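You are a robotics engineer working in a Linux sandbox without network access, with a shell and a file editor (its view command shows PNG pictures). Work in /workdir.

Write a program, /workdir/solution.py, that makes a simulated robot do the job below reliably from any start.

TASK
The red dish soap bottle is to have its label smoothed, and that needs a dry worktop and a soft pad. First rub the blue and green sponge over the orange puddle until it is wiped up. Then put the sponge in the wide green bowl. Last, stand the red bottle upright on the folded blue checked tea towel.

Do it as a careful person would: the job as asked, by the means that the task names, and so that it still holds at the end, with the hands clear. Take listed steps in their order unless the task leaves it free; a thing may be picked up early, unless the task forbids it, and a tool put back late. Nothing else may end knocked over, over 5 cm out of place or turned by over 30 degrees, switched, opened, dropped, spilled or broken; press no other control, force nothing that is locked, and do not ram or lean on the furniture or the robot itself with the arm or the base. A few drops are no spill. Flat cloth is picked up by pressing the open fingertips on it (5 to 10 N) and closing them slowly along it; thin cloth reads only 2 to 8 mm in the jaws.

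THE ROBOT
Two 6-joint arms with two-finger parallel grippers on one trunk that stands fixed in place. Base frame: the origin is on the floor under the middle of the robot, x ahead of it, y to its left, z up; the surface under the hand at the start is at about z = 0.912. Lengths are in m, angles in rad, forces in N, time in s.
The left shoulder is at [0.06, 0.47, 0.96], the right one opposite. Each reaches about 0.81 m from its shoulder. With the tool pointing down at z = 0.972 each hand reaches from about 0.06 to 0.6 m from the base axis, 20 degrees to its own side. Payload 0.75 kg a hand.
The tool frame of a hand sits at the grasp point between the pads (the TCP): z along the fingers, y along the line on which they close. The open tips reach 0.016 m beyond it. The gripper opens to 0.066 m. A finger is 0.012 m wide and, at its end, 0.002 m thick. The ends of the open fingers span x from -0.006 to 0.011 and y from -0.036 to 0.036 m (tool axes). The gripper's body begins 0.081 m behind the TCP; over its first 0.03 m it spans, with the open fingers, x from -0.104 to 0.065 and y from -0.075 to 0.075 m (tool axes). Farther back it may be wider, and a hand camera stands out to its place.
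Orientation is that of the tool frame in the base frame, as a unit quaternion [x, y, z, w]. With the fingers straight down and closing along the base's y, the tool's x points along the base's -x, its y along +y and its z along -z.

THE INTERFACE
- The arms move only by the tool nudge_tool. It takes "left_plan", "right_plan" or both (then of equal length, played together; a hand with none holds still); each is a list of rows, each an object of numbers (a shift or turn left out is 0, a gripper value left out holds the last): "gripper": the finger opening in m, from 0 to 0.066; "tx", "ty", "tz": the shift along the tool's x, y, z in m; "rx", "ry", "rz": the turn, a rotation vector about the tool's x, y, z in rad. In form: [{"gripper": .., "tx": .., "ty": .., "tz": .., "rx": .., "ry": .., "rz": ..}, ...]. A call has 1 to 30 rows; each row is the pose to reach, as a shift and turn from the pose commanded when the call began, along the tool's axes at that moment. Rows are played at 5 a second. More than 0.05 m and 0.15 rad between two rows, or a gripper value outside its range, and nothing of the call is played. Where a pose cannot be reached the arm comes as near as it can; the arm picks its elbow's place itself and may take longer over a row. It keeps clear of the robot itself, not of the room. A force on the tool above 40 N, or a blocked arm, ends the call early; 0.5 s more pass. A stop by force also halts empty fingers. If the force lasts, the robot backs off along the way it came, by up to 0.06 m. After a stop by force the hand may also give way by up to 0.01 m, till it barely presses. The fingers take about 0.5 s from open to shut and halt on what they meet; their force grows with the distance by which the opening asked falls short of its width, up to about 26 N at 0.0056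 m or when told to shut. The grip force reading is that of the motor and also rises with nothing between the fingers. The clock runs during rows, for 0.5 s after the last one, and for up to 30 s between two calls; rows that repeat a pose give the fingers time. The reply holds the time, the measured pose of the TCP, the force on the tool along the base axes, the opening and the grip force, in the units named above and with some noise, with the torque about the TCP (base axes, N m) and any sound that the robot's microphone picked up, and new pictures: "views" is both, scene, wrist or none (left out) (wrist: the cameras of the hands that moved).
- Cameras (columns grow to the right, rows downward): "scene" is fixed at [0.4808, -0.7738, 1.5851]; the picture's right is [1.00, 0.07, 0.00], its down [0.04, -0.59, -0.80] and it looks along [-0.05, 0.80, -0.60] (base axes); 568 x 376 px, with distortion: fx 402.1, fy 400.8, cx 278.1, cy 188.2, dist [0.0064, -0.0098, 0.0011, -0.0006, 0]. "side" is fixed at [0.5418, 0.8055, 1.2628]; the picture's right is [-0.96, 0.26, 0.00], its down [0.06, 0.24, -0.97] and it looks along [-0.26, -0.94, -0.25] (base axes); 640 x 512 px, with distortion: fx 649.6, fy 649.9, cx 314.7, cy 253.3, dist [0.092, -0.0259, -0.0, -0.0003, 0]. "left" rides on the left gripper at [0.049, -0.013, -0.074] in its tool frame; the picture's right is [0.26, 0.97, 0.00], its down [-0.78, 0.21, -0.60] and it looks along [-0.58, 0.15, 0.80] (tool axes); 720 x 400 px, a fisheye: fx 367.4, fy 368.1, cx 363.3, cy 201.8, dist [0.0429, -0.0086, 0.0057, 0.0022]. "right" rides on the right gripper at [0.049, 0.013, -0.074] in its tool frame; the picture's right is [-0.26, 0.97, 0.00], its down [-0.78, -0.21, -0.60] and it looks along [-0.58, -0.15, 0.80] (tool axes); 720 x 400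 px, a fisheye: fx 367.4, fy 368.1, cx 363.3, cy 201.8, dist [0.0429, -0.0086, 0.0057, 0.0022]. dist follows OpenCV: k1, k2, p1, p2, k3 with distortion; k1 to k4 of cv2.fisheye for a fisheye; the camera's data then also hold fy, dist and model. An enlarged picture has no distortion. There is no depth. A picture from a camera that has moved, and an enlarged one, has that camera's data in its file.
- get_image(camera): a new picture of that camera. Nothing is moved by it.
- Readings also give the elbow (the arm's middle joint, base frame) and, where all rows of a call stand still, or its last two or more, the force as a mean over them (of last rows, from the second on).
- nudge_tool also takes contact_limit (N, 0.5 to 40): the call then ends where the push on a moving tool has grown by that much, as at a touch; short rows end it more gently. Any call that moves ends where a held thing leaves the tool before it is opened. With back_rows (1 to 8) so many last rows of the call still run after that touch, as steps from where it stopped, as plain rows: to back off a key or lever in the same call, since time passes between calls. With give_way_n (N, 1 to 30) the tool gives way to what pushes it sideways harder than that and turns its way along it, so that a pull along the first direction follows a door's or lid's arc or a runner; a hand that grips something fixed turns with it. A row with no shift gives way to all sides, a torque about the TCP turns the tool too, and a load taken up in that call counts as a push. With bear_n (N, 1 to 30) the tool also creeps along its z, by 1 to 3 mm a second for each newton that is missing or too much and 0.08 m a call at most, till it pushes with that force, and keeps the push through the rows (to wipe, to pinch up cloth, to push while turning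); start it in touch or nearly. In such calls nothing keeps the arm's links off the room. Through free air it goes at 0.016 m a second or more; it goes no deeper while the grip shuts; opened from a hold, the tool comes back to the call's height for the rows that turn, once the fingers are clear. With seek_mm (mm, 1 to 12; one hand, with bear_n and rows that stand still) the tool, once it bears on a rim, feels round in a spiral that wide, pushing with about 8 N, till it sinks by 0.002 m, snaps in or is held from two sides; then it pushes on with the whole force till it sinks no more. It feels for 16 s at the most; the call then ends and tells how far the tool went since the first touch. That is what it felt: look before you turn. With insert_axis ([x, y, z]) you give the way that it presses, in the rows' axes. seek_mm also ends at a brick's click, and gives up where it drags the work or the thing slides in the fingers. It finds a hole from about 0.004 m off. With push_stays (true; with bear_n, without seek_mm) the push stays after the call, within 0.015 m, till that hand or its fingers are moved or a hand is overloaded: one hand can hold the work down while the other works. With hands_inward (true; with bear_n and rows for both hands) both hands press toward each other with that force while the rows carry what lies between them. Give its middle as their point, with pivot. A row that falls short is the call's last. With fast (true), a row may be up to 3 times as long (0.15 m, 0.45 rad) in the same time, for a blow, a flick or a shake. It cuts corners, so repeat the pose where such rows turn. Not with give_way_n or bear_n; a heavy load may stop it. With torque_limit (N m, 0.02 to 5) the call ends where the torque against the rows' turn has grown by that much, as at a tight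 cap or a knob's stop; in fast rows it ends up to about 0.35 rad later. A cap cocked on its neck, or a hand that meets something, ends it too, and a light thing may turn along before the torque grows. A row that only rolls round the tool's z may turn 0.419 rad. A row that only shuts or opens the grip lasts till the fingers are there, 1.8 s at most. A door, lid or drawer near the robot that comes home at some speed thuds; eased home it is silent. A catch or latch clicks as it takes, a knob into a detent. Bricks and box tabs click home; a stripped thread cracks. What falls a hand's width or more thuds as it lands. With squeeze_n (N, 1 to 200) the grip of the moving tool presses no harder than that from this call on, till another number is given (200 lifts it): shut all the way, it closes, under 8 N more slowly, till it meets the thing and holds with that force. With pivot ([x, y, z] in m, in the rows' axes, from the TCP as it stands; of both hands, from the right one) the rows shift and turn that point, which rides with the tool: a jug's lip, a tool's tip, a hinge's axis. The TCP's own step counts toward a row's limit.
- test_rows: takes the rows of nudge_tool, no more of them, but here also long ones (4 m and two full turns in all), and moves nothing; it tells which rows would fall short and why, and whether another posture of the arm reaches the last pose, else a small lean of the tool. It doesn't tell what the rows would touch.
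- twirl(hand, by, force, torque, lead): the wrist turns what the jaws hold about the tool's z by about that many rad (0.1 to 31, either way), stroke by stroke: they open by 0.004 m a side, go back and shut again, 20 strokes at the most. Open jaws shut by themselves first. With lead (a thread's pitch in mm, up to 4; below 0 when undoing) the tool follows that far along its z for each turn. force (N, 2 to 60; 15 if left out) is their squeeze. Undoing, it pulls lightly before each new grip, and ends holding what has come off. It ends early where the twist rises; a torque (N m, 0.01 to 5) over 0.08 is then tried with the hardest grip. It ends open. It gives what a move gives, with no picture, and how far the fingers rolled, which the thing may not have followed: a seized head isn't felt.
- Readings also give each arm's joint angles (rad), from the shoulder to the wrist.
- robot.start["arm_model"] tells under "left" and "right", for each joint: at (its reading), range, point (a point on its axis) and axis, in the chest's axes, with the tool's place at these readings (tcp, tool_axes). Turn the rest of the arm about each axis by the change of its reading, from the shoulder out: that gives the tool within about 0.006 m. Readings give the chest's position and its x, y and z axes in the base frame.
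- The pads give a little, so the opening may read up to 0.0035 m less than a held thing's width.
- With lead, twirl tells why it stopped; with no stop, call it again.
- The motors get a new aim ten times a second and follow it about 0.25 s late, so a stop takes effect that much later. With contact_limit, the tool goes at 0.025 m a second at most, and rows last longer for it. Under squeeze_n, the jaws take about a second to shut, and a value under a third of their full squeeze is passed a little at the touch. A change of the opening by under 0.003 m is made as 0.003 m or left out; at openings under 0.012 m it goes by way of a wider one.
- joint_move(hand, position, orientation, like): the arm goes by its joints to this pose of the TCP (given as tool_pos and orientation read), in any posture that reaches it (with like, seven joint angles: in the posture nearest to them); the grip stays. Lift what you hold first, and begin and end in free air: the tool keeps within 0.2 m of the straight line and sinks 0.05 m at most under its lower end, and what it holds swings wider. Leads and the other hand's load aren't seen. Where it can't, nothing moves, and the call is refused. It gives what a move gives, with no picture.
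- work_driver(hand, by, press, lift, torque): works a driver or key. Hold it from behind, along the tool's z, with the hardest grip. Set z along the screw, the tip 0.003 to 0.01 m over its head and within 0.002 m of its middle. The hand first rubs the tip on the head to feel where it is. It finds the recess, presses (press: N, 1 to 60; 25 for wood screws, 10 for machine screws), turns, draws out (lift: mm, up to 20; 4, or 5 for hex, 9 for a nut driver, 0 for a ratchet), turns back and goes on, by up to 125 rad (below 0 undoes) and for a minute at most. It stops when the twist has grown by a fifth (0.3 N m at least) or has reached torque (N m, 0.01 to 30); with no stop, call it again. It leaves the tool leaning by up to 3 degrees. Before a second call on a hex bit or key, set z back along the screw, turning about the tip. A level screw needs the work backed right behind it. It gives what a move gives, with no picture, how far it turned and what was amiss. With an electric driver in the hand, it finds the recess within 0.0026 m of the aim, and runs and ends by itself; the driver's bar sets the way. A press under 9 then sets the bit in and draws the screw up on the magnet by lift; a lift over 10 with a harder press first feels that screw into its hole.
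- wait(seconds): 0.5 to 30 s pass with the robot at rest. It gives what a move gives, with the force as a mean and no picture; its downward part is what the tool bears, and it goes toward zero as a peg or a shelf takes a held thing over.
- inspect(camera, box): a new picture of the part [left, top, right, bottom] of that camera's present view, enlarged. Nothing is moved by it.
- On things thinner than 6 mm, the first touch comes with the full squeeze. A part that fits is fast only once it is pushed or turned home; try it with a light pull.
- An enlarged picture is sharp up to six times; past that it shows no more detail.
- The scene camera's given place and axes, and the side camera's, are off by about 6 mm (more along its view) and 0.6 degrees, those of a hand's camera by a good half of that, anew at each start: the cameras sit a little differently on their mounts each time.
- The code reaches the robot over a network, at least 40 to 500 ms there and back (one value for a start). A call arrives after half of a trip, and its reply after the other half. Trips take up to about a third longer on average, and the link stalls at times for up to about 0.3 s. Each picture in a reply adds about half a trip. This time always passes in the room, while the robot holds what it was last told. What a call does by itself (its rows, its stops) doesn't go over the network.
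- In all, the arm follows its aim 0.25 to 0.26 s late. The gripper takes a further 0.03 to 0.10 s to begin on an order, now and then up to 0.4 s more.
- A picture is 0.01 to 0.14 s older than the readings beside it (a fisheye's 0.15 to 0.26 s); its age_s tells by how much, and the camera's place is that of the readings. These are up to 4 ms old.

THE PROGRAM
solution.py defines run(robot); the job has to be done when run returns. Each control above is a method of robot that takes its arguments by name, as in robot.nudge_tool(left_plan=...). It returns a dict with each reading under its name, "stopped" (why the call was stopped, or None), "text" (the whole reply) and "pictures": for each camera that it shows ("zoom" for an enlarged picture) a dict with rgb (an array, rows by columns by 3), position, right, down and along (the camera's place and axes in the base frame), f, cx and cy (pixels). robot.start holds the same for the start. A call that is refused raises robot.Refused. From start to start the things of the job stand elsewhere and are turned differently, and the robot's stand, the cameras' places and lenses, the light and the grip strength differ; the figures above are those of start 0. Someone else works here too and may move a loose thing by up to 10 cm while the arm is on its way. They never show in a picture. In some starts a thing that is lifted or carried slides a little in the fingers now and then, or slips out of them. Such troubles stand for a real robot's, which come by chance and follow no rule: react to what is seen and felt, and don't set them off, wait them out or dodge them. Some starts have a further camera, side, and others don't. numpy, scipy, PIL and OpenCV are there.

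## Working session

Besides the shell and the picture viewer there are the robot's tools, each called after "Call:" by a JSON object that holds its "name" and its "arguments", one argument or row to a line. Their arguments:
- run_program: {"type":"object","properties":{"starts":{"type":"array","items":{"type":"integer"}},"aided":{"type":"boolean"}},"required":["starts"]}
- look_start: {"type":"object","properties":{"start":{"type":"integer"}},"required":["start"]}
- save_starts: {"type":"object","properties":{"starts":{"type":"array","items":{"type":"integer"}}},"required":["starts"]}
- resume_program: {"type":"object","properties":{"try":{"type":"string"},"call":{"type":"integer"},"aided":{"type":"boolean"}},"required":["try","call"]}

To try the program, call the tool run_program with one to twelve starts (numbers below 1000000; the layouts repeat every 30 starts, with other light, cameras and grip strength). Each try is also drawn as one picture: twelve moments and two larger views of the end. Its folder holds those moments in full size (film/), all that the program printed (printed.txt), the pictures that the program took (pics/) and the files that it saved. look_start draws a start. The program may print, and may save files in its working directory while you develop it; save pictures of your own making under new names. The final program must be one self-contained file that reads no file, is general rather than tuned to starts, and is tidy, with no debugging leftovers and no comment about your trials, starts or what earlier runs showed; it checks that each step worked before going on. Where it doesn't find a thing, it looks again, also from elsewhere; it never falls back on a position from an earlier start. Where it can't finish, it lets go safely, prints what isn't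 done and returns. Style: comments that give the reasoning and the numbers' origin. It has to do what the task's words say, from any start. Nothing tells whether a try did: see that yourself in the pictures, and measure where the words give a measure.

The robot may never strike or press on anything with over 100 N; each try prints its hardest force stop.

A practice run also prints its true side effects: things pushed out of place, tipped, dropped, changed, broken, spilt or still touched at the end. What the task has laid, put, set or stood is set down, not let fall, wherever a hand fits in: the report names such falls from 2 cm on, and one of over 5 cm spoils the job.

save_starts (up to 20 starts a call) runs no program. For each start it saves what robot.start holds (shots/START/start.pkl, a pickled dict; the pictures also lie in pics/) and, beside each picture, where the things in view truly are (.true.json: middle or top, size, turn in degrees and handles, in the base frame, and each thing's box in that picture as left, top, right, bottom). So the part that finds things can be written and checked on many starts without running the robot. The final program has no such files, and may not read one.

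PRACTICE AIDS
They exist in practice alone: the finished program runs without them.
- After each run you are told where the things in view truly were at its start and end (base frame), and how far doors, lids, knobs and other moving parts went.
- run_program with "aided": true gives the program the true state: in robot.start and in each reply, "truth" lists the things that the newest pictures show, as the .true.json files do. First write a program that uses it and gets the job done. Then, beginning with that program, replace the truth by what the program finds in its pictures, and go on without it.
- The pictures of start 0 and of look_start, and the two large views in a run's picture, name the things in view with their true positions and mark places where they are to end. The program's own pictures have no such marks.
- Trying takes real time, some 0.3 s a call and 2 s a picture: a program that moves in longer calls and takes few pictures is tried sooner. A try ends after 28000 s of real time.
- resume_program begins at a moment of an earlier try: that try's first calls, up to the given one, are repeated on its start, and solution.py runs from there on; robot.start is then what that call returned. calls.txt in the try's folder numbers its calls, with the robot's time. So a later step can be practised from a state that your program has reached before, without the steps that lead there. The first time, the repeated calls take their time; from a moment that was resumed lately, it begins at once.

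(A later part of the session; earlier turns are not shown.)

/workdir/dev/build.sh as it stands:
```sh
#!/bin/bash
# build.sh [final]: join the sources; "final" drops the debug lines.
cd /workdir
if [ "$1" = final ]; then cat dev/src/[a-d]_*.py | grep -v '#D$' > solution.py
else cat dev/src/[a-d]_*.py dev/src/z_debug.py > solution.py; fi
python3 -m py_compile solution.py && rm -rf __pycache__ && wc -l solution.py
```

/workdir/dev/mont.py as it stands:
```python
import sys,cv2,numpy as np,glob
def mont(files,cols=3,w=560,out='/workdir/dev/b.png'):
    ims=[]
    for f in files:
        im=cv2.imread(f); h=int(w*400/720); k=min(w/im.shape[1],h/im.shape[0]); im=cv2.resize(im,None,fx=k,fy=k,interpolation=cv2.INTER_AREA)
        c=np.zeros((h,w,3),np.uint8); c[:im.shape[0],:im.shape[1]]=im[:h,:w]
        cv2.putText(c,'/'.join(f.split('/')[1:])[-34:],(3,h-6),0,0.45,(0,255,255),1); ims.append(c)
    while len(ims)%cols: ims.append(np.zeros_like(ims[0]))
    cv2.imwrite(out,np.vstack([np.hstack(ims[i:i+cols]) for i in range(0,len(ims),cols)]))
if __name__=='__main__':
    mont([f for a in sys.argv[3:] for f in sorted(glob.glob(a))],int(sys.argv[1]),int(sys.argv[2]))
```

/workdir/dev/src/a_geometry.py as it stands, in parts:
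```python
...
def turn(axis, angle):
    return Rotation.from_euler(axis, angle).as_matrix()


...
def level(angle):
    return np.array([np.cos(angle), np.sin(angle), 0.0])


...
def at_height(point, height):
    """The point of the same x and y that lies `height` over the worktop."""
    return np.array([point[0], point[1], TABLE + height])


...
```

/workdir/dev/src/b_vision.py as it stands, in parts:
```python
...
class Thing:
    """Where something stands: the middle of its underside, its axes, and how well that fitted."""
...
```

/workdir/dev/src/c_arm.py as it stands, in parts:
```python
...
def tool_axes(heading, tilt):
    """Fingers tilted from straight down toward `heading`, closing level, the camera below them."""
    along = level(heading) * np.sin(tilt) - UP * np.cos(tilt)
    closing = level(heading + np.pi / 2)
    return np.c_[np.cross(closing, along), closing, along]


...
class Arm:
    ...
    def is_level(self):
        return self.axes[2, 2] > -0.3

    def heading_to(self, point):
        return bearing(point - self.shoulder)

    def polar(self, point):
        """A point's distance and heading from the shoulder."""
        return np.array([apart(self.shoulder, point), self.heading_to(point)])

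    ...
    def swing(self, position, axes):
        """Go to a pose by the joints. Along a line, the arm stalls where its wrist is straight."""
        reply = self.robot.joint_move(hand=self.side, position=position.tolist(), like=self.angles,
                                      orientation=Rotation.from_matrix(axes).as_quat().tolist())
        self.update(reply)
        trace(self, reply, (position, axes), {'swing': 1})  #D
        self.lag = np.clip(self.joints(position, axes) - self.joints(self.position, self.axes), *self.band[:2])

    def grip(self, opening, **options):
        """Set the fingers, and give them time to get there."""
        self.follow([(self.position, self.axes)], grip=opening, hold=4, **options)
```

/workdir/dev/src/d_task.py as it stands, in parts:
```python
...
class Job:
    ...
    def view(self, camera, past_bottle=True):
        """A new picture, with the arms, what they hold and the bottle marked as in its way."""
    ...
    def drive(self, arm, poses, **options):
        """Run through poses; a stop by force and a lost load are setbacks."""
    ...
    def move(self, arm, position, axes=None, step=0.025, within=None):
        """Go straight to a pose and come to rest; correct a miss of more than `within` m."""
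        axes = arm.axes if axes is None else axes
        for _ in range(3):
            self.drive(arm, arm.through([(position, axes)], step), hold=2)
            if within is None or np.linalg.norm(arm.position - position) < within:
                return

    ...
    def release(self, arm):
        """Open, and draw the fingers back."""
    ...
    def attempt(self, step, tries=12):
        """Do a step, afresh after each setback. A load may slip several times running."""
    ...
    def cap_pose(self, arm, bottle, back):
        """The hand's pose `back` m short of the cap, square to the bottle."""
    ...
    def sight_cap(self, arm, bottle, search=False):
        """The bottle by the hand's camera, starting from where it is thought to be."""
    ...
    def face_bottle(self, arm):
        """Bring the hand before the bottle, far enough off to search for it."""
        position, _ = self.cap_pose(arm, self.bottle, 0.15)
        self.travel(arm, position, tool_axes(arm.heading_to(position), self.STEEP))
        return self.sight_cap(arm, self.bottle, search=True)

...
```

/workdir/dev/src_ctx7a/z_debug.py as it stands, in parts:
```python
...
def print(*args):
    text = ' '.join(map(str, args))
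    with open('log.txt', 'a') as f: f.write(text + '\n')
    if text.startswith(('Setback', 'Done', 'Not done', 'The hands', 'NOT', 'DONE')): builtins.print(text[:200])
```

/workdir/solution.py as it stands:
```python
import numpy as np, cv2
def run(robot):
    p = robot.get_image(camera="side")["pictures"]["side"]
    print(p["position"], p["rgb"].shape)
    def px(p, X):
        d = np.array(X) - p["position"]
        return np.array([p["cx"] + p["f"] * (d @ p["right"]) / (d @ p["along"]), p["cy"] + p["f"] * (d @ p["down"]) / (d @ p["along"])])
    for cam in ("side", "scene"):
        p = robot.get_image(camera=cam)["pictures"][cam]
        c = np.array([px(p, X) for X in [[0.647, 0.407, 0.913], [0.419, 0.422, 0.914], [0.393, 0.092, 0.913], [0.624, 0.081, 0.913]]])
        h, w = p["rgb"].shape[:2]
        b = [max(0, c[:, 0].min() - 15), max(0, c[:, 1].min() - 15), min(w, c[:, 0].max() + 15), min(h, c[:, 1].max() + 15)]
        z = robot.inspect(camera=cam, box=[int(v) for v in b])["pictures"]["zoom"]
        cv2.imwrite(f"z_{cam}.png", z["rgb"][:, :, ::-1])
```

```bash
cd /workdir && python3 dev/mont.py 2 900 runs/045_start271840/z_side.png runs/045_start271840/z_scene.png; sed -n 219,398p dev/src/b_vision.py
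```

```text
class Thing:
    """Where something stands: the middle of its underside, its axes, and how well that fitted."""

    # How far off the place may be, as seen from afar by a camera that isn't matched to the hand.
    error = 0.05

    def __init__(self, place, yaw=0.0, fit=1.0, lean=(0.0, 0.0)):
        self.place, self.yaw, self.fit, self.lean = np.array(place, float), float(yaw), fit, np.array(lean)
        self.axes = from_vector([lean[0], lean[1], 0.0]) @ turn("z", yaw)

    def put(self, points):
        return self.place + points @ self.axes.T


class Puddle(Thing):
    """A puddle has no set shape, so the worktop points that it covers are kept."""

    def __init__(self, points, fit=1.0):
        super().__init__(points.mean(axis=0), fit=fit)
        self.points = points


def slab(low, high):
    return np.vstack([rounded_rectangle(SPONGE_L, SPONGE_W, SPONGE_CORNER, z) for z in (low, high)])


def ovals(rows):
    return np.vstack([oval(*row) for row in rows])


SPONGE_BODY, PAD_BODY = slab(0.0, SPONGE_H), slab(SPONGE_H - SPONGE_PAD, SPONGE_H)
BOWL_BODY = ovals([(BOWL_H, BOWL_R, BOWL_R, 2.0, 48), (0.0, BOWL_FOOT_R, BOWL_FOOT_R)])
# Belly, shoulder, neck, cap and nozzle overlap, as each has to be convex.
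BOTTLE_PIECES = [ovals(BOTTLE[:3]), ovals(BOTTLE[1:5]),
                 ovals([(CAP_LOW - 0.015, NECK_R, NECK_R), (CAP_LOW + 0.005, NECK_R, NECK_R)]),
                 ovals([(CAP_LOW, CAP_R, CAP_R), (CAP_HIGH, CAP_R, CAP_R)]),
                 ovals([(CAP_LOW + 0.005, NOZZLE_R, NOZZLE_R), (BOTTLE_H - 0.004, NOZZLE_R, NOZZLE_R),
                        (BOTTLE_H, NOZZLE_R - 0.002, NOZZLE_R - 0.002)])]
BOTTLE_BODY = np.vstack(BOTTLE_PIECES)


def find_bowl(view):
    plan = Plan(view, BOWL_H)
    green = plan.draw(view.green)
    score, place, _ = plan.best_match(green - 0.5 * (1 - green) * plan.seen, -green,
                                      lambda x, y: BOWL_R - np.hypot(x, y), 2 * BOWL_R, 0.02, [0.0])
    if score < 0.3:
        return None
    x, share = fit_outline(view, lambda x: [Part(Thing(at_height(x, 0)).put(BOWL_BODY), view.greenness, 12)],
                           place[:2], [0.02, 0.02], [6, 3])
    return Thing(at_height(x, 0), fit=share) if share > 0.3 else Thing(at_height(place, 0), fit=share)


def sponge_parts(view, sponge):
    return [Part(sponge.put(PAD_BODY), view.greenness, 4), Part(sponge.put(SPONGE_BODY), view.coolness, 6)]


def find_sponge(view, bowl, height=0.0):
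    """The sponge, `height` over the worktop: a pad-sized green patch that isn't part of the bowl."""
    plan = Plan(view, height + SPONGE_H - SPONGE_PAD / 2)
    counts = ~plan.within(bowl.put(BOWL_BODY), 0.004) if bowl else np.ones(plan.shape, bool)
    green = plan.draw(view.green) * counts
    score, place, yaw = plan.best_match(green - 0.5 * (1 - green) * (plan.seen & counts), -green,
                                        rectangle_depth(SPONGE_L, SPONGE_W), np.hypot(SPONGE_L, SPONGE_W),
                                        0.012, np.radians(np.arange(0, 180, 10)))
    if score < 0.35:
        return None
    x, share = fit_outline(view, lambda x: sponge_parts(view, Thing(at_height(x, height), x[2])),
                           [place[0], place[1], yaw], [0.01, 0.01, 0.3], [6, 4, 3])
    return Thing(at_height(x, height), x[2], share)


def refine_sponge(view, sponge, shift=0.008, lean=0.06, reaches=(24, 14, 8, 4, 3)):
    """The sponge's whole pose from a hand's camera, in the terms of that arm's readings.

    The hand leans by up to 6 degrees from its reading, so the sponge seems to lean the other way.
    """
    x, share = fit_outline(view, lambda x: sponge_parts(view, Thing(x[:3], x[3], lean=x[4:])),
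                           [*sponge.place, sponge.yaw, *sponge.lean], [shift] * 3 + [0.15, lean, lean], reaches)
    return Thing(x[:3], x[3], share, x[4:])


def find_towel(view):
    """The checked towel: a rectangle of its size in which blue and white alternate."""
    # Seen at a slant, its raised edges cover worktop behind it: look at two heights.
    cloth, bare = True, False
    for height in (0.7 * TOWEL_FOLD, 0.0):
        plan = Plan(view, height)
        blue = (plan.draw(view.blue) > 0.5).astype(np.uint8)
        check = cv2.morphologyEx(blue, cv2.MORPH_CLOSE, np.ones((7, 7), np.uint8)) > 0
        # Over one repeat of the check (3.6 cm) its white pales the blue; plain blue things stay deep.
        check &= cv2.blur(plan.draw(view.coolness), (9, 9)) < 0.65 * cv2.blur(plan.draw(view.light), (9, 9))
        cloth, bare = cloth & check, bare | (~check & plan.seen)
    score, place, yaw = plan.best_match(1.0 * cloth - bare, -1.0 * cloth, rectangle_depth(TOWEL_L, TOWEL_W),
                                        np.hypot(TOWEL_L, TOWEL_W), 0.03, np.radians(np.arange(0, 180, 4)))
    return Thing(place, yaw, score) if score > 0.2 else None


def bottle_score(view, places, yaw):
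    """For each place, how much of a standing bottle is red, less the red beside and above it."""
    # The label, between the first two heights, is white.
    heights = np.array([0.015, 0.105, 0.12, 0.135, 0.15, 0.162, 0.174, 0.186])
    across = unit(np.cross(places - view.position, UP))
    facing = (across @ level(yaw))[:, None]
    wide, thick = (np.interp(heights, BOTTLE[:, 0], BOTTLE[:, k]) for k in (1, 2))
    half = np.sqrt((wide * facing) ** 2 + thick ** 2 * (1 - facing ** 2))
    axis = places[:, None] + heights[:, None] * UP
    # A hand's camera has only the bottle's top in its picture.
    shown = view.framed(view.project(axis.reshape(-1, 3))).reshape(len(places), -1)

    def red_at(offsets):
        points = axis + offsets[..., None] * across[:, None]
        red = view.read(view.red, view.project(points.reshape(-1, 3)).reshape(len(places), -1, 2))
        return (red * shown).sum(axis=1) / np.maximum(shown.sum(axis=1), 3)

    inside = np.mean([red_at(k * half) for k in (-0.75, 0, 0.75)], axis=0)
    beside = np.mean([red_at(k * (half + 0.008)) for k in (-1, 1)], axis=0)
    return inside - beside - 0.3 * view.read(view.red, view.project(places + (CAP_HIGH + 0.005) * UP)[:, None])[:, 0]


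def matt_redness(view, place):
    """The redness without the gleams on a bottle at that place, which are up to 6 mm wide."""
    size = int(0.003 * view.focal[0] / np.linalg.norm(place + CAP_LOW * UP - view.position)) * 2 + 3
    return cv2.morphologyEx(view.redness, cv2.MORPH_CLOSE, cv2.getStructuringElement(cv2.MORPH_ELLIPSE, (size, size)))


def bottle_parts(view, redness, bottle):
    belly, shoulder, neck, cap, nozzle = (bottle.put(piece) for piece in BOTTLE_PIECES)
    return [Part(belly, redness, 15, [shoulder]), Part(shoulder, redness, 15, [belly, neck, cap]),
            Part(neck, redness, 15, [shoulder, cap]), Part(cap, view.smooth, 15, [nozzle]),
            Part(nozzle, view.smooth, 15, [cap])]


def find_bottle(view, heights=(0.0,)):
    """The bottle, if it stands upright with its foot at about one of these heights."""
    places = box(Plan.X[::2], Plan.Y[::2], TABLE + np.array(heights))
    shoulders = view.project(places + 0.17 * UP).reshape(len(Plan.X[::2]), -1, 2)
    places = places[view.read(view.red, shoulders).ravel() > 0.5]
    places = places[np.linalg.norm(places + CAP_LOW * UP - view.position, axis=1) > 0.06][:30000]
    if not len(places):
        return None
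    best, reach = None, 14 if view.fisheye else 6
    for yaw in np.radians([0, 45, 90, 135]):
        scores = bottle_score(view, places, yaw)
        if scores.max() < 0.45:
            continue
        place = places[scores.argmax()]
        redness = matt_redness(view, place)
        x, share = fit_outline(view, lambda x: bottle_parts(view, redness, Thing(x[:3], x[3]))[:4],
                               [*place, yaw], [0.02, 0.02, np.ptp(heights) / 3 + 1e-4, 0.6], [reach, reach * 2 // 3, 3])
        share *= bottle_score(view, x[None, :3], x[3])[0]
        if best is None or share > best.fit:
            best = Thing(x[:3], x[3], share)
    return best if best and best.fit > 0.25 else None


def refine_bottle(view, bottle):
    """The bottle's whole pose from a hand's camera; it is fitted by the cap, which is to be held."""
    def posed(x, fit=1.0):
        return Thing(x[:3] - Thing(np.zeros(3), x[3], lean=x[4:]).put(CAP_LOW * UP), x[3], fit, x[4:])

    redness = matt_redness(view, bottle.place)
    found = posed(*fit_outline(view, lambda x: bottle_parts(view, redness, posed(x))[1:],
                               [*bottle.put(CAP_LOW * UP), bottle.yaw, *bottle.lean],
                               [0.008] * 3 + [0.4, 0.03, 0.03], (20, 12, 7, 4, 3)))
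    across = unit(np.cross(found.place - view.position, UP)) @ found.axes

    def red_at(offsets, heights):
        points = found.put(box(offsets, heights, [0.0]) @ [across, UP, UP])
        return view.read(view.red, view.project(points)[None]).mean()

    # Other edges may fit too. So the neck has to be red, though half of it may gleam, and the
    # ground round the cap must not be.
    neck = red_at(np.linspace(-0.009, 0.009, 5), CAP_LOW - np.linspace(0.007, 0.022, 4))
    beside = red_at([-CAP_R - 0.006, CAP_R + 0.006], np.linspace(CAP_LOW, BOTTLE_H, 4))
    found.fit *= min(1.0, 2 * neck) * max(0.0, 1 - 3 * beside)
    print('red', neck, beside) if found.fit > 0.3 else 0  #D
    return found
```

View /workdir/dev/b.png

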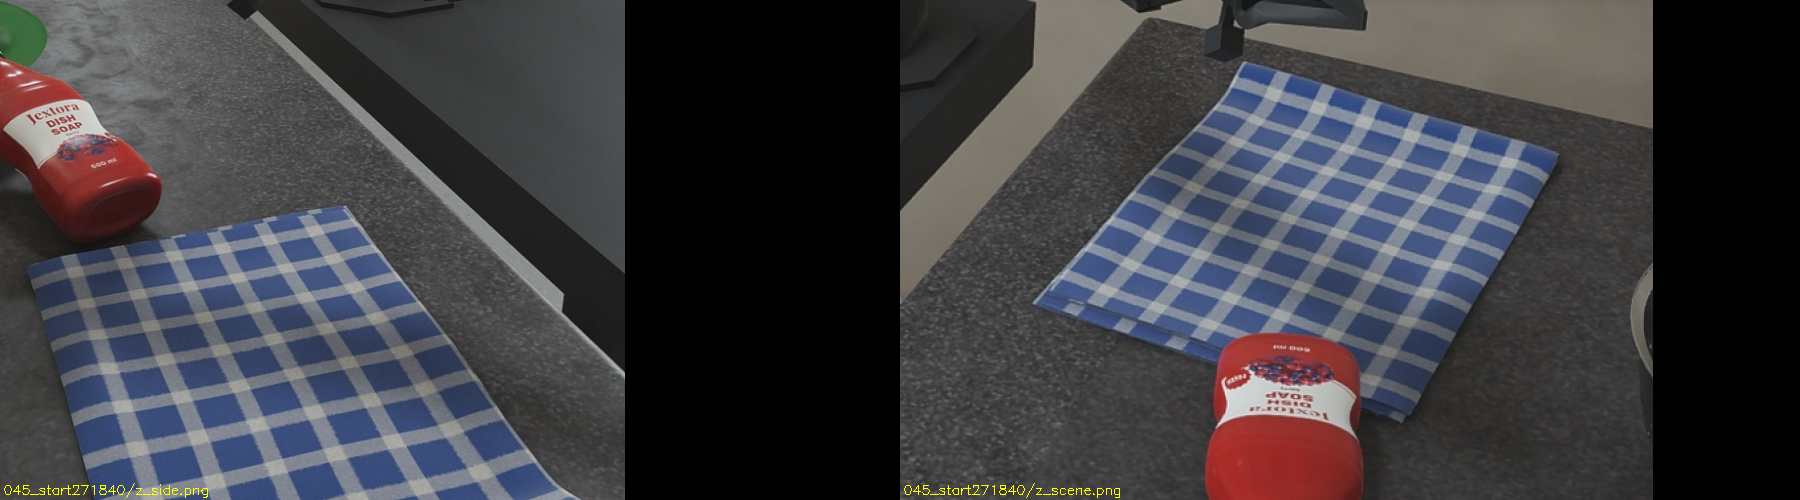

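```bash
cd /workdir && cp -r dev/src dev/src_v1 && cat > dev/exp_hold.py <<'EOF'


# ---- experiment: shoulder hold, bottle step only
HOLD = 0.176
def _pick(self, arm):
    bottle = self.face_bottle(arm)
    arm.swing(*self.cap_pose(arm, bottle, 0.13))
    for back in (0.09, 0.04, 0.0, 0.0, 0.0, 0.0, 0.0):
        self.move(arm, *self.cap_pose(arm, bottle, back), step=0.015)
        bottle = self.sight_cap(arm, bottle)
        position, axes = self.cap_pose(arm, bottle, back)
        miss = position - arm.position
        print(f'   back {back} miss {(miss @ axes * 1000).round(1)}')
        if back == 0 and max(abs(miss @ axes[:, :2])) < 0.002 and np.linalg.norm(miss) < 0.005:
            break
    position = position + bottle.axes @ ((HOLD - self.CAP_HOLD) * UP)
    self.move(arm, position, axes, step=0.008)
    truth(self, arm, 'before grip')
    arm.grip(0.0)
    truth(self, arm, 'after grip')
    self.view(arm.side)
    print('gripped')
    self.cap_error = arm.polar(arm.position) - arm.polar(self.bottle.place)
    self.holder, self.held = arm, "bottle"
    self.load = (bottle.put(BOTTLE_BODY) - arm.position) @ arm.axes
    self.cap_height, self.cap_axes = arm.position[2] - TABLE, turn("z", -arm.heading_to(arm.position)) @ arm.axes
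    self.width = arm.opening
def truth(job, arm, name):
    r = job.robot.get_image(camera=job.fixed[0])
    for t in r.get('truth', []):
        if 'bottle' in t['name']:
            print('TRUTH', name, t['centre'], 'yaw', t.get('yaw'), 'rel', round((t.get('yaw') - np.degrees(arm.heading_to(arm.position)) + 90) % 180 - 90), 'tilt', t.get('tilt'), 'foot', round((t['foot_top_z'][0] - TABLE) * 1000), 'hand-centre', round((arm.position[2] - t['centre'][2]) * 1000), 'w', arm.opening, 'g', arm.squeeze)
_haul = Job.haul
def haul(self, arm, *a):
    try:
        _haul(self, arm, *a)
    finally:
        truth(self, arm, 'haul')
Job.haul = haul
Job.pick_bottle = _pick
Job.on_cap = lambda self, arm: arm.opening > max(0.022, self.width - 0.006)
def _put(self, arm):
    for _ in range(4):
        before = arm.position[2]
        self.drive(arm, [(arm.position, arm.axes)], hold=9, bear_n=5, insert_axis=(-UP @ arm.axes).tolist())
        if arm.position[2] < TABLE + self.cap_height + TOWEL_H + 0.005 or before - arm.position[2] < 0.003:
            break
    truth(self, arm, 'down')
    self.bottle = Thing(at_height(arm.position, 0))
    self.release(arm)
    truth(self, arm, 'released')
Job.put_down_bottle = _put
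def _release(self, arm):
    self.holder = self.held = None
    arm.band = arm.FREE
    arm.grip(OPEN)
    if arm.is_level():
        self.move(arm, arm.position + 0.022 * UP, step=0.008)
        radius, heading = arm.polar(arm.position)
        back = np.clip(radius - self.LEVEL_NEAREST, 0.0, 0.10)
        self.move(arm, arm.position - back * level(heading) + 0.01 * UP, step=0.012)
        arm.swing(arm.position + 0.03 * UP, tool_axes(heading, self.STEEP))
Job.release = _release
Job.leave_fold = lambda self, arm: None
def run(robot):
    job = Job(robot)
    job.attempt(job.survey)
    try:
        job.attempt(job.stand_bottle, 6)
        print('Done')
    except Setback as e:
        print('Not done', e)
EOF
dev/build.sh && cat dev/exp_hold.py >> solution.py
```

```text
1558 solution.py
```

Call:
{"name": "run_program", "arguments": {
  "starts": [271840,512346,544,602,1024,2022],
  "aided": true
}}

```text
start 271840: the program ran to its end; ended at 192 s after 134 calls; force stops 0; side effects: block sponge was laid on the spill, not wiped over it; picture: runs/046_start271840/film.png
truly, at the start (base frame, m): block sponge middle [0.377, -0.235, 0.928]; pasta bowl middle [0.65, -0.2, 0.934], turned -90.0 degrees; dish soap squeeze bottle middle [0.601, 0.043, 1.024], turned -174.0 degrees; tea towel middle [0.518, 0.25, 0.915], its own corners [[0.393, 0.092, 0.913], [0.398, 0.093, 0.915], [0.397, 0.1, 0.916], [0.397, 0.105, 0.918]], 26% lying open; dishwasher program dial middle [0.335, -0.395, 0.795], turned to 0.0 degrees (shut 0.0, open 240.0)
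truly, at the end (base frame, m): block sponge middle [0.377, -0.235, 0.928]; pasta bowl middle [0.65, -0.2, 0.934], turned -90.0 degrees; dish soap squeeze bottle middle [0.533, 0.246, 1.027], turned -145.0 degrees; tea towel middle [0.518, 0.25, 0.915], its own corners [[0.393, 0.092, 0.913], [0.398, 0.093, 0.915], [0.397, 0.1, 0.916], [0.398, 0.105, 0.918]], 26% lying open; dishwasher program dial middle [0.335, -0.395, 0.795], turned to 0.0 degrees (shut 0.0, open 240.0); tumbler middle [0.49, -0.54, 0.958], turned -90.0 degrees
truly, parts that move: dishwasher program dial turns from 0 (shut) to 240 (open) degrees: 0 at the start, 0 to 0 on the way, 0 at the end; top left unit drawer slides from 0 (shut) to 600 (open) mm: 0 at the start, 0 to 0 on the way, 0 at the end
Setback: the bottle has slid in the fingers.
Done

start 512346: the program ran to its end; ended at 195 s after 146 calls; force stops 0; side effects: block sponge was laid on the spill, not wiped over it; picture: runs/046_start512346/film.png
truly, at the start (base frame, m): block sponge middle [0.488, -0.197, 0.928]; pasta bowl middle [0.65, -0.2, 0.934], turned -90.0 degrees; dish soap squeeze bottle middle [0.638, 0.029, 1.024], turned 169.0 degrees; tea towel middle [0.518, 0.25, 0.915], its own corners [[0.393, 0.092, 0.913], [0.398, 0.093, 0.915], [0.397, 0.1, 0.916], [0.397, 0.105, 0.918]], 26% lying open; dishwasher program dial middle [0.335, -0.395, 0.795], turned to 0.0 degrees (shut 0.0, open 240.0)
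truly, at the end (base frame, m): block sponge middle [0.488, -0.197, 0.928]; pasta bowl middle [0.65, -0.2, 0.934], turned -90.0 degrees; dish soap squeeze bottle middle [0.54, 0.252, 1.027], turned -171.0 degrees; tea towel middle [0.518, 0.25, 0.915], its own corners [[0.393, 0.092, 0.913], [0.398, 0.093, 0.915], [0.397, 0.1, 0.916], [0.397, 0.105, 0.918]], 26% lying open; dishwasher program dial middle [0.335, -0.395, 0.795], turned to 0.0 degrees (shut 0.0, open 240.0); tumbler middle [0.49, -0.54, 0.958], turned -90.0 degrees
truly, parts that move: dishwasher program dial turns from 0 (shut) to 240 (open) degrees: 0 at the start, 0 to 0 on the way, 0 at the end; top left unit drawer slides from 0 (shut) to 600 (open) mm: 0 at the start, 0 to 0 on the way, 0 at the end
Done

start 544: the program ran to its end; ended at 122 s after 110 calls; force stops 0; side effects: block sponge was laid on the spill, not wiped over it; picture: runs/046_start544/film.png
truly, at the start (base frame, m): block sponge middle [0.339, -0.168, 0.928]; pasta bowl middle [0.6, -0.2, 0.934], turned -90.0 degrees; dish soap squeeze bottle middle [0.563, -0.024, 1.024], turned 101.0 degrees; tea towel middle [0.468, 0.25, 0.915], its own corners [[0.343, 0.092, 0.913], [0.348, 0.093, 0.915], [0.347, 0.1, 0.916], [0.347, 0.105, 0.918]], 26% lying open; dishwasher program dial middle [0.285, -0.395, 0.795], turned to 0.0 degrees (shut 0.0, open 240.0); tumbler middle [0.44, -0.54, 0.958], turned -90.0 degrees
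truly, at the end (base frame, m): block sponge middle [0.339, -0.168, 0.928]; pasta bowl middle [0.6, -0.2, 0.934], turned -90.0 degrees; dish soap squeeze bottle middle [0.47, 0.247, 1.027], turned 132.0 degrees; tea towel middle [0.468, 0.25, 0.915], its own corners [[0.343, 0.092, 0.913], [0.348, 0.093, 0.915], [0.347, 0.1, 0.916], [0.347, 0.105, 0.918]], 26% lying open; dishwasher program dial middle [0.285, -0.395, 0.795], turned to 0.0 degrees (shut 0.0, open 240.0); tumbler middle [0.44, -0.54, 0.958], turned -90.0 degrees
truly, parts that move: dishwasher program dial turns from 0 (shut) to 240 (open) degrees: 0 at the start, 0 to 0 on the way, 0 at the end; top left unit drawer slides from 0 (shut) to 600 (open) mm: 0 at the start, 0 to 0 on the way, 0 at the end
Done

start 602: the program ran to its end; ended at 179 s after 137 calls; force stops 0; side effects: block sponge was laid on the spill, not wiped over it; picture: runs/046_start602/film.png
truly, at the start (base frame, m): block sponge middle [0.303, -0.248, 0.928]; pasta bowl middle [0.55, -0.15, 0.934], turned -90.0 degrees; dish soap squeeze bottle middle [0.526, 0.047, 1.024], turned -71.0 degrees; tea towel middle [0.418, 0.3, 0.915], its own corners [[0.293, 0.142, 0.913], [0.298, 0.143, 0.915], [0.297, 0.15, 0.916], [0.297, 0.155, 0.918]], 26% lying open; dishwasher program dial middle [0.235, -0.345, 0.795], turned to 0.0 degrees (shut 0.0, open 240.0); tumbler middle [0.39, -0.49, 0.958], turned -90.0 degrees
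truly, at the end (base frame, m): block sponge middle [0.303, -0.248, 0.928]; pasta bowl middle [0.55, -0.15, 0.934], turned -90.0 degrees; dish soap squeeze bottle middle [0.411, 0.294, 1.027], turned -39.0 degrees; tea towel middle [0.418, 0.3, 0.915], its own corners [[0.293, 0.142, 0.913], [0.298, 0.143, 0.915], [0.297, 0.15, 0.916], [0.297, 0.155, 0.918]], 26% lying open; tumbler middle [0.39, -0.49, 0.958], turned -90.0 degrees; dishwasher program dial middle [0.235, -0.345, 0.795], turned to 0.0 degrees (shut 0.0, open 240.0)
truly, parts that move: dishwasher program dial turns from 0 (shut) to 240 (open) degrees: 0 at the start, 0 to 0 on the way, 0 at the end; top left unit drawer slides from 0 (shut) to 600 (open) mm: 0 at the start, 0 to 0 on the way, 0 at the end
Setback: the bottle has slid in the fingers.
Setback: the bottle has slid in the fingers.
Done

start 1024: the program ran to its end; ended at 112 s after 103 calls; force stops 0; side effects: block sponge was laid on the spill, not wiped over it; picture: runs/046_start1024/film.png
truly, at the start (base frame, m): block sponge middle [0.339, -0.168, 0.928]; pasta bowl middle [0.6, -0.2, 0.934], turned -90.0 degrees; dish soap squeeze bottle middle [0.563, -0.024, 1.024], turned 101.0 degrees; tea towel middle [0.468, 0.25, 0.915], its own corners [[0.343, 0.092, 0.913], [0.348, 0.093, 0.915], [0.347, 0.1, 0.916], [0.347, 0.105, 0.918]], 26% lying open; dishwasher program dial middle [0.285, -0.395, 0.795], turned to 0.0 degrees (shut 0.0, open 240.0); tumbler middle [0.44, -0.54, 0.958], turned -90.0 degrees
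truly, at the end (base frame, m): block sponge middle [0.339, -0.168, 0.928]; pasta bowl middle [0.6, -0.2, 0.934], turned -90.0 degrees; dish soap squeeze bottle middle [0.469, 0.252, 1.027], turned 130.0 degrees; tea towel middle [0.468, 0.25, 0.915], its own corners [[0.343, 0.091, 0.913], [0.348, 0.093, 0.915], [0.348, 0.1, 0.916], [0.348, 0.104, 0.918]], 26% lying open; dishwasher program dial middle [0.285, -0.395, 0.795], turned to 0.0 degrees (shut 0.0, open 240.0); tumbler middle [0.44, -0.54, 0.958], turned -90.0 degrees
truly, parts that move: dishwasher program dial turns from 0 (shut) to 240 (open) degrees: 0 at the start, 0 to 0 on the way, 0 at the end; top left unit drawer slides from 0 (shut) to 600 (open) mm: 0 at the start, 0 to 0 on the way, 0 at the end
Done

start 2022: the program ran to its end; ended at 112 s after 92 calls; force stops 0; side effects: block sponge was laid on the spill, not wiped over it; picture: runs/046_start2022/film.png
truly, at the start (base frame, m): block sponge middle [0.332, -0.173, 0.928]; pasta bowl middle [0.6, -0.2, 0.934], turned -90.0 degrees; dish soap squeeze bottle middle [0.554, 0.042, 1.024], turned -16.0 degrees; tea towel middle [0.468, 0.25, 0.915], its own corners [[0.343, 0.092, 0.913], [0.348, 0.093, 0.915], [0.347, 0.1, 0.916], [0.347, 0.105, 0.918]], 26% lying open; dishwasher program dial middle [0.285, -0.395, 0.795], turned to 0.0 degrees (shut 0.0, open 240.0)
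truly, at the end (base frame, m): block sponge middle [0.332, -0.173, 0.928]; pasta bowl middle [0.6, -0.2, 0.934], turned -90.0 degrees; dish soap squeeze bottle middle [0.478, 0.256, 1.027], turned -20.0 degrees; tea towel middle [0.468, 0.25, 0.915], its own corners [[0.343, 0.092, 0.913], [0.348, 0.093, 0.915], [0.347, 0.1, 0.916], [0.347, 0.105, 0.918]], 26% lying open; dishwasher program dial middle [0.285, -0.395, 0.795], turned to 0.0 degrees (shut 0.0, open 240.0); tumbler middle [0.44, -0.54, 0.958], turned -90.0 degrees
truly, parts that move: dishwasher program dial turns from 0 (shut) to 240 (open) degrees: 0 at the start, 0 to 0 on the way, 0 at the end; top left unit drawer slides from 0 (shut) to 600 (open) mm: 0 at the start, 0 to 0 on the way, 0 at the end
Setback: the bottle has slid in the fingers.
Done
```

```bash
cd /workdir && for s in 271840 512346 544 602 1024 2022; do echo "== $s"; grep -E '^(TRUTH|Setback|plan)' runs/046_start$s/log.txt | sed -E 's/TRUTH //; s/ yaw \S+//' | awk '/^haul/{ printf "%s/%s/%s/%s ", $(NF-8),$(NF-6),$(NF-4),$(NF-2); h=1; next} {if(h)print ""; h=0; print}' | cut -c1-420; done
```

```text
== 271840
plan right [0.6015 0.0479] -> [0.478 0.164] 2.77 r 0.749 -> 0.759
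before grip [0.601, 0.043, 1.024] rel -38 tilt 0 foot 0 hand-centre 67 w 0.066 g 0.1
after grip [0.601, 0.043, 1.025] rel -37 tilt 0 foot 0 hand-centre 66 w 0.0385 g 32.1
plan right [0.6015 0.0479] -> [0.478 0.164] 2.77 r 0.749 -> 0.759
3/25/68/0.0372 2/22/67/0.0372 3/23/67/0.0372 3/29/67/0.0372 3/17/70/0.0341 2/17/70/0.0341 3/21/70/0.0341 3/26/70/0.0341 3/27/70/0.0341 3/21/71/0.0341 
down [0.48, 0.156, 1.028] rel -30 tilt 4 foot 1 hand-centre 70 w 0.0341 g 32.9
released [0.487, 0.158, 1.027] rel -30 tilt 0 foot 3 hand-centre 94 w 0.066 g 0.0
plan left [0.4864 0.1675] -> [0.526 0.252] 1.09 r 0.523 -> 0.514
before grip [0.487, 0.158, 1.027] rel 62 tilt 0 foot 3 hand-centre 56 w 0.066 g 0.1
after grip [0.487, 0.158, 1.027] rel 62 tilt 0 foot 3 hand-centre 55 w 0.0447 g 33.3
plan left [0.4864 0.1675] -> [0.526 0.252] 1.09 r 0.523 -> 0.514
1/2/97/0.0264 
Setback: the bottle has slid in the fingers.
down [0.487, 0.159, 1.027] rel 60 tilt 2 foot 1 hand-centre 98 w 0.0264 g 33.5
released [0.491, 0.158, 1.027] rel 60 tilt 0 foot 3 hand-centre 121 w 0.066 g 0.0
plan left [0.4903 0.1676] -> [0.526 0.252] 1.09 r 0.526 -> 0.514
before grip [0.491, 0.158, 1.027] rel 60 tilt 0 foot 3 hand-centre 66 w 0.066 g 0.1
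after grip [0.491, 0.157, 1.027] rel 60 tilt 1 foot 2 hand-centre 66 w 0.0361 g 32.9
plan left [0.4903 0.1676] -> [0.526 0.252] 1.09 r 0.526 -> 0.514
1/32/66/0.0361 1/27/66/0.0361 1/31/66/0.0361 1/32/65/0.0361 1/29/65/0.0361 
down [0.527, 0.245, 1.028] rel 61 tilt 3 foot 1 hand-centre 66 w 0.0361 g 33.3
released [0.533, 0.246, 1.027] rel 60 tilt 0 foot 3 hand-centre 98 w 0.066 g 0.0
== 512346
plan left [0.6527 0.0391] -> [ 0.598 -0.028] 3.85 r 0.733 -> 0.733
before grip [0.638, 0.029, 1.024] rel 27 tilt 0 foot 0 hand-centre 76 w 0.066 g 0.0
after grip [0.639, 0.03, 1.025] rel 27 tilt 1 foot 0 hand-centre 75 w 0.0312 g 31.1
plan left [0.6527 0.0391] -> [ 0.598 -0.028] 3.85 r 0.733 -> 0.733
1/25/75/0.0312 1/27/75/0.0312 0/32/75/0.0312 1/24/75/0.0312 1/28/74/0.0312 
down [0.588, -0.038, 1.026] rel 28 tilt 3 foot -1 hand-centre 74 w 0.0312 g 31.2
released [0.591, -0.042, 1.024] rel 27 tilt 0 foot 0 hand-centre 100 w 0.066 g 0.0
plan right [ 0.6036 -0.0353] -> [0.534 0.036] 2.67 r 0.696 -> 0.693
before grip [0.591, -0.042, 1.024] rel -57 tilt 0 foot 0 hand-centre 69 w 0.066 g 0.0
after grip [0.591, -0.042, 1.025] rel -57 tilt 0 foot 0 hand-centre 68 w 0.0422 g 30.9
plan right [ 0.6036 -0.0353] -> [0.534 0.036] 2.67 r 0.696 -> 0.693
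1/27/68/0.0422 0/28/68/0.0422 1/23/68/0.0422 1/29/68/0.0422 1/30/68/0.0422 
down [0.531, 0.037, 1.025] rel -57 tilt 2 foot -1 hand-centre 69 w 0.0422 g 30.3
released [0.534, 0.04, 1.024] rel -57 tilt 0 foot 0 hand-centre 88 w 0.066 g 0.1
plan left [0.5458 0.0511] -> [0.538 0.264] 1.23 r 0.642 -> 0.520
before grip [0.534, 0.04, 1.024] rel 33 tilt 0 foot 0 hand-centre 63 w 0.066 g 0.1
after grip [0.535, 0.041, 1.025] rel 33 tilt 0 foot 0 hand-centre 62 w 0.0396 g 31.4
plan left [0.5458 0.0511] -> [0.538 0.264] 1.23 r 0.642 -> 0.520
1/23/63/0.0394 1/26/63/0.0394 0/27/63/0.0394 1/28/64/0.0394 1/27/63/0.0394 1/26/64/0.0394 1/27/63/0.0394 1/28/63/0.0394 1/26/64/0.0394 1/27/63/0.0394 
down [0.534, 0.255, 1.028] rel 34 tilt 4 foot 1 hand-centre 64 w 0.0394 g 31.0
released [0.54, 0.252, 1.027] rel 35 tilt 0 foot 3 hand-centre 95 w 0.066 g 0.0
== 544
plan right [ 0.5595 -0.0283] -> [0.446 0.14 ] 2.58 r 0.667 -> 0.722
before grip [0.563, -0.024, 1.024] rel 61 tilt 0 foot 0 hand-centre 69 w 0.0659 g 0.3
after grip [0.563, -0.024, 1.025] rel 61 tilt 0 foot 0 hand-centre 68 w 0.0363 g 33.2
plan right [ 0.5595 -0.0283] -> [0.446 0.14 ] 2.58 r 0.667 -> 0.722
0/21/68/0.0363 0/28/69/0.0363 1/34/69/0.0363 0/29/69/0.0363 0/26/69/0.0363 0/29/69/0.0363 0/26/69/0.0363 0/28/69/0.0363 0/27/69/0.0363 0/27/69/0.0363 0/27/70/0.0363 0/28/69/0.0363 
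down [0.449, 0.146, 1.028] rel 62 tilt 3 foot 2 hand-centre 70 w 0.0363 g 32.6
released [0.449, 0.146, 1.028] rel 62 tilt 3 foot 2 hand-centre 93 w 0.0659 g 0.0
plan left [0.442  0.1408] -> [0.466 0.24 ] 1.10 r 0.504 -> 0.467
before grip [0.449, 0.146, 1.028] rel -22 tilt 3 foot 2 hand-centre 53 w 0.0659 g 0.0
after grip [0.45, 0.147, 1.028] rel -23 tilt 2 foot 2 hand-centre 52 w 0.0367 g 33.6
plan left [0.442  0.1408] -> [0.466 0.24 ] 1.10 r 0.504 -> 0.467
2/32/52/0.0367 1/28/53/0.0367 1/31/53/0.0355 1/29/54/0.0355 1/29/54/0.0355 1/30/54/0.0355 
down [0.469, 0.249, 1.034] rel -19 tilt 2 foot 7 hand-centre 54 w 0.0355 g 33.1
released [0.47, 0.247, 1.027] rel -20 tilt 0 foot 3 hand-centre 105 w 0.0659 g 0.0
== 602
plan left [0.5207 0.0251] -> [0.418 0.28 ] 1.28 r 0.640 -> 0.405
before grip [0.526, 0.047, 1.024] rel -31 tilt 0 foot 0 hand-centre 56 w 0.066 g 0.0
after grip [0.526, 0.047, 1.024] rel -31 tilt 0 foot 0 hand-centre 55 w 0.0369 g 24.6
plan left [0.5207 0.0251] -> [0.418 0.28 ] 1.28 r 0.640 -> 0.405
2/-1/86/0.0302 
Setback: the bottle has slid in the fingers.
down [0.519, 0.045, 1.026] rel -29 tilt 3 foot -1 hand-centre 85 w 0.0302 g 24.9
released [0.518, 0.04, 1.024] rel -29 tilt 0 foot 0 hand-centre 115 w 0.066 g 0.1
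plan left [0.5125 0.0173] -> [0.418 0.28 ] 1.28 r 0.640 -> 0.405
before grip [0.518, 0.04, 1.024] rel -29 tilt 0 foot 0 hand-centre 56 w 0.066 g 0.1
after grip [0.517, 0.04, 1.025] rel -29 tilt 0 foot 0 hand-centre 54 w 0.0369 g 25.5
plan left [0.5125 0.0173] -> [0.418 0.28 ] 1.28 r 0.640 -> 0.405
3/10/63/0.0297 
Setback: the bottle has slid in the fingers.
down [0.507, 0.047, 1.038] rel -16 tilt 5 foot 10 hand-centre 64 w 0.0297 g 25.2
released [0.508, 0.037, 1.024] rel -16 tilt 0 foot 0 hand-centre 112 w 0.0657 g 0.1
plan left [0.5031 0.0147] -> [0.418 0.28 ] 1.29 r 0.635 -> 0.405
before grip [0.508, 0.037, 1.024] rel -15 tilt 0 foot 0 hand-centre 63 w 0.0657 g 0.0
after grip [0.508, 0.037, 1.025] rel -15 tilt 0 foot 0 hand-centre 62 w 0.0304 g 25.0
plan left [0.5031 0.0147] -> [0.418 0.28 ] 1.29 r 0.635 -> 0.405
1/21/62/0.0304 0/28/62/0.0304 1/29/61/0.0304 1/28/62/0.0304 1/28/62/0.0304 0/31/62/0.0304 0/27/62/0.0302 0/29/62/0.0302 0/28/63/0.0302 1/29/63/0.0302 1/29/62/0.0302 0/27/62/0.0302 1/28/62/0.0302 1/27/62/0.0302 
down [0.407, 0.296, 1.029] rel -15 tilt 2 foot 3 hand-centre 62 w 0.0302 g 24.9
released [0.411, 0.294, 1.027] rel -15 tilt 0 foot 3 hand-centre 102 w 0.066 g 0.0
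== 1024
plan right [ 0.5596 -0.0269] -> [0.438 0.148] 2.57 r 0.668 -> 0.724
before grip [0.563, -0.024, 1.024] rel 61 tilt 0 foot 0 hand-centre 61 w 0.066 g 0.1
after grip [0.562, -0.023, 1.025] rel 61 tilt 0 foot 0 hand-centre 60 w 0.042 g 33.1
plan right [ 0.5596 -0.0269] -> [0.438 0.148] 2.57 r 0.668 -> 0.724
1/18/60/0.042 0/29/60/0.042 1/36/61/0.042 0/26/60/0.042 1/29/61/0.042 1/27/61/0.042 1/29/61/0.042 0/27/61/0.042 0/27/61/0.042 1/28/61/0.042 1/26/61/0.042 1/27/62/0.042 
down [0.441, 0.155, 1.028] rel 61 tilt 2 foot 2 hand-centre 61 w 0.0419 g 32.6
released [0.445, 0.158, 1.027] rel 61 tilt 0 foot 3 hand-centre 85 w 0.0659 g 0.1
plan left [0.4412 0.1524] -> [0.466 0.244] 1.09 r 0.496 -> 0.465
before grip [0.445, 0.158, 1.027] rel -24 tilt 0 foot 3 hand-centre 52 w 0.066 g 0.0
after grip [0.447, 0.161, 1.027] rel -23 tilt 1 foot 2 hand-centre 52 w 0.0377 g 32.4
plan left [0.4412 0.1524] -> [0.466 0.244] 1.09 r 0.496 -> 0.465
1/33/52/0.0377 2/28/52/0.0377 1/29/52/0.0377 1/30/53/0.0377 1/30/52/0.0377 
down [0.468, 0.256, 1.034] rel -23 tilt 3 foot 7 hand-centre 52 w 0.0377 g 33.0
released [0.469, 0.252, 1.027] rel -23 tilt 0 foot 3 hand-centre 83 w 0.0658 g 0.1
== 2022
plan left [0.5515 0.0496] -> [0.466 0.26 ] 1.32 r 0.647 -> 0.457
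before grip [0.554, 0.042, 1.024] rel 24 tilt 0 foot 0 hand-centre 62 w 0.066 g 0.0
after grip [0.554, 0.042, 1.025] rel 24 tilt 0 foot 0 hand-centre 60 w 0.0365 g 24.0
plan left [0.5515 0.0496] -> [0.466 0.26 ] 1.32 r 0.647 -> 0.457
4/13/69/0.03 
Setback: the bottle has slid in the fingers.
down [0.546, 0.052, 1.038] rel 11 tilt 5 foot 10 hand-centre 69 w 0.03 g 23.9
released [0.556, 0.05, 1.024] rel 12 tilt 0 foot 0 hand-centre 125 w 0.066 g 0.0
plan left [0.5533 0.0582] -> [0.466 0.264] 1.26 r 0.643 -> 0.455
before grip [0.556, 0.05, 1.024] rel 11 tilt 0 foot 0 hand-centre 60 w 0.066 g 0.1
after grip [0.556, 0.05, 1.025] rel 11 tilt 0 foot 0 hand-centre 59 w 0.0339 g 23.7
plan left [0.5533 0.0582] -> [0.466 0.264] 1.26 r 0.643 -> 0.455
2/22/61/0.0328 2/24/61/0.0327 3/26/61/0.0327 3/24/61/0.0327 3/26/61/0.0327 3/25/61/0.0327 3/26/61/0.0327 2/26/61/0.0327 3/25/61/0.0327 3/25/61/0.0327 3/25/61/0.0327 
down [0.47, 0.257, 1.03] rel 7 tilt 4 foot 3 hand-centre 62 w 0.0327 g 20.8
released [0.478, 0.256, 1.027] rel 6 tilt 0 foot 3 hand-centre 109 w 0.0657 g 0.1
```

```bash
cd /workdir && python3 - <<'EOF'
import glob,re,sys
sys.path.insert(0,'dev')
from mont import mont
files=[]
for s in (271840,512346,544,602,1024,2022):
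    p=sorted(glob.glob(f'runs/046_start{s}/pics/*.png'))
    # hand picture that follows two scene pictures in a row (the truth looks round the grip)
    names=[x.split('_')[-1][:-4] for x in p]; nums=[int(x.split('/')[-1][:3]) for x in p]
    for i in range(3,len(p)-1):
        if names[i] in('left','right') and names[i-1] in ('scene','side') and names[i-2]==names[i-1] and names[i-3]==names[i] and nums[i]-nums[i-1]==1 and nums[i]>20: files.append(p[i])
print(len(files)); mont(files[:12],4,480)
EOF
```

```text
15
```

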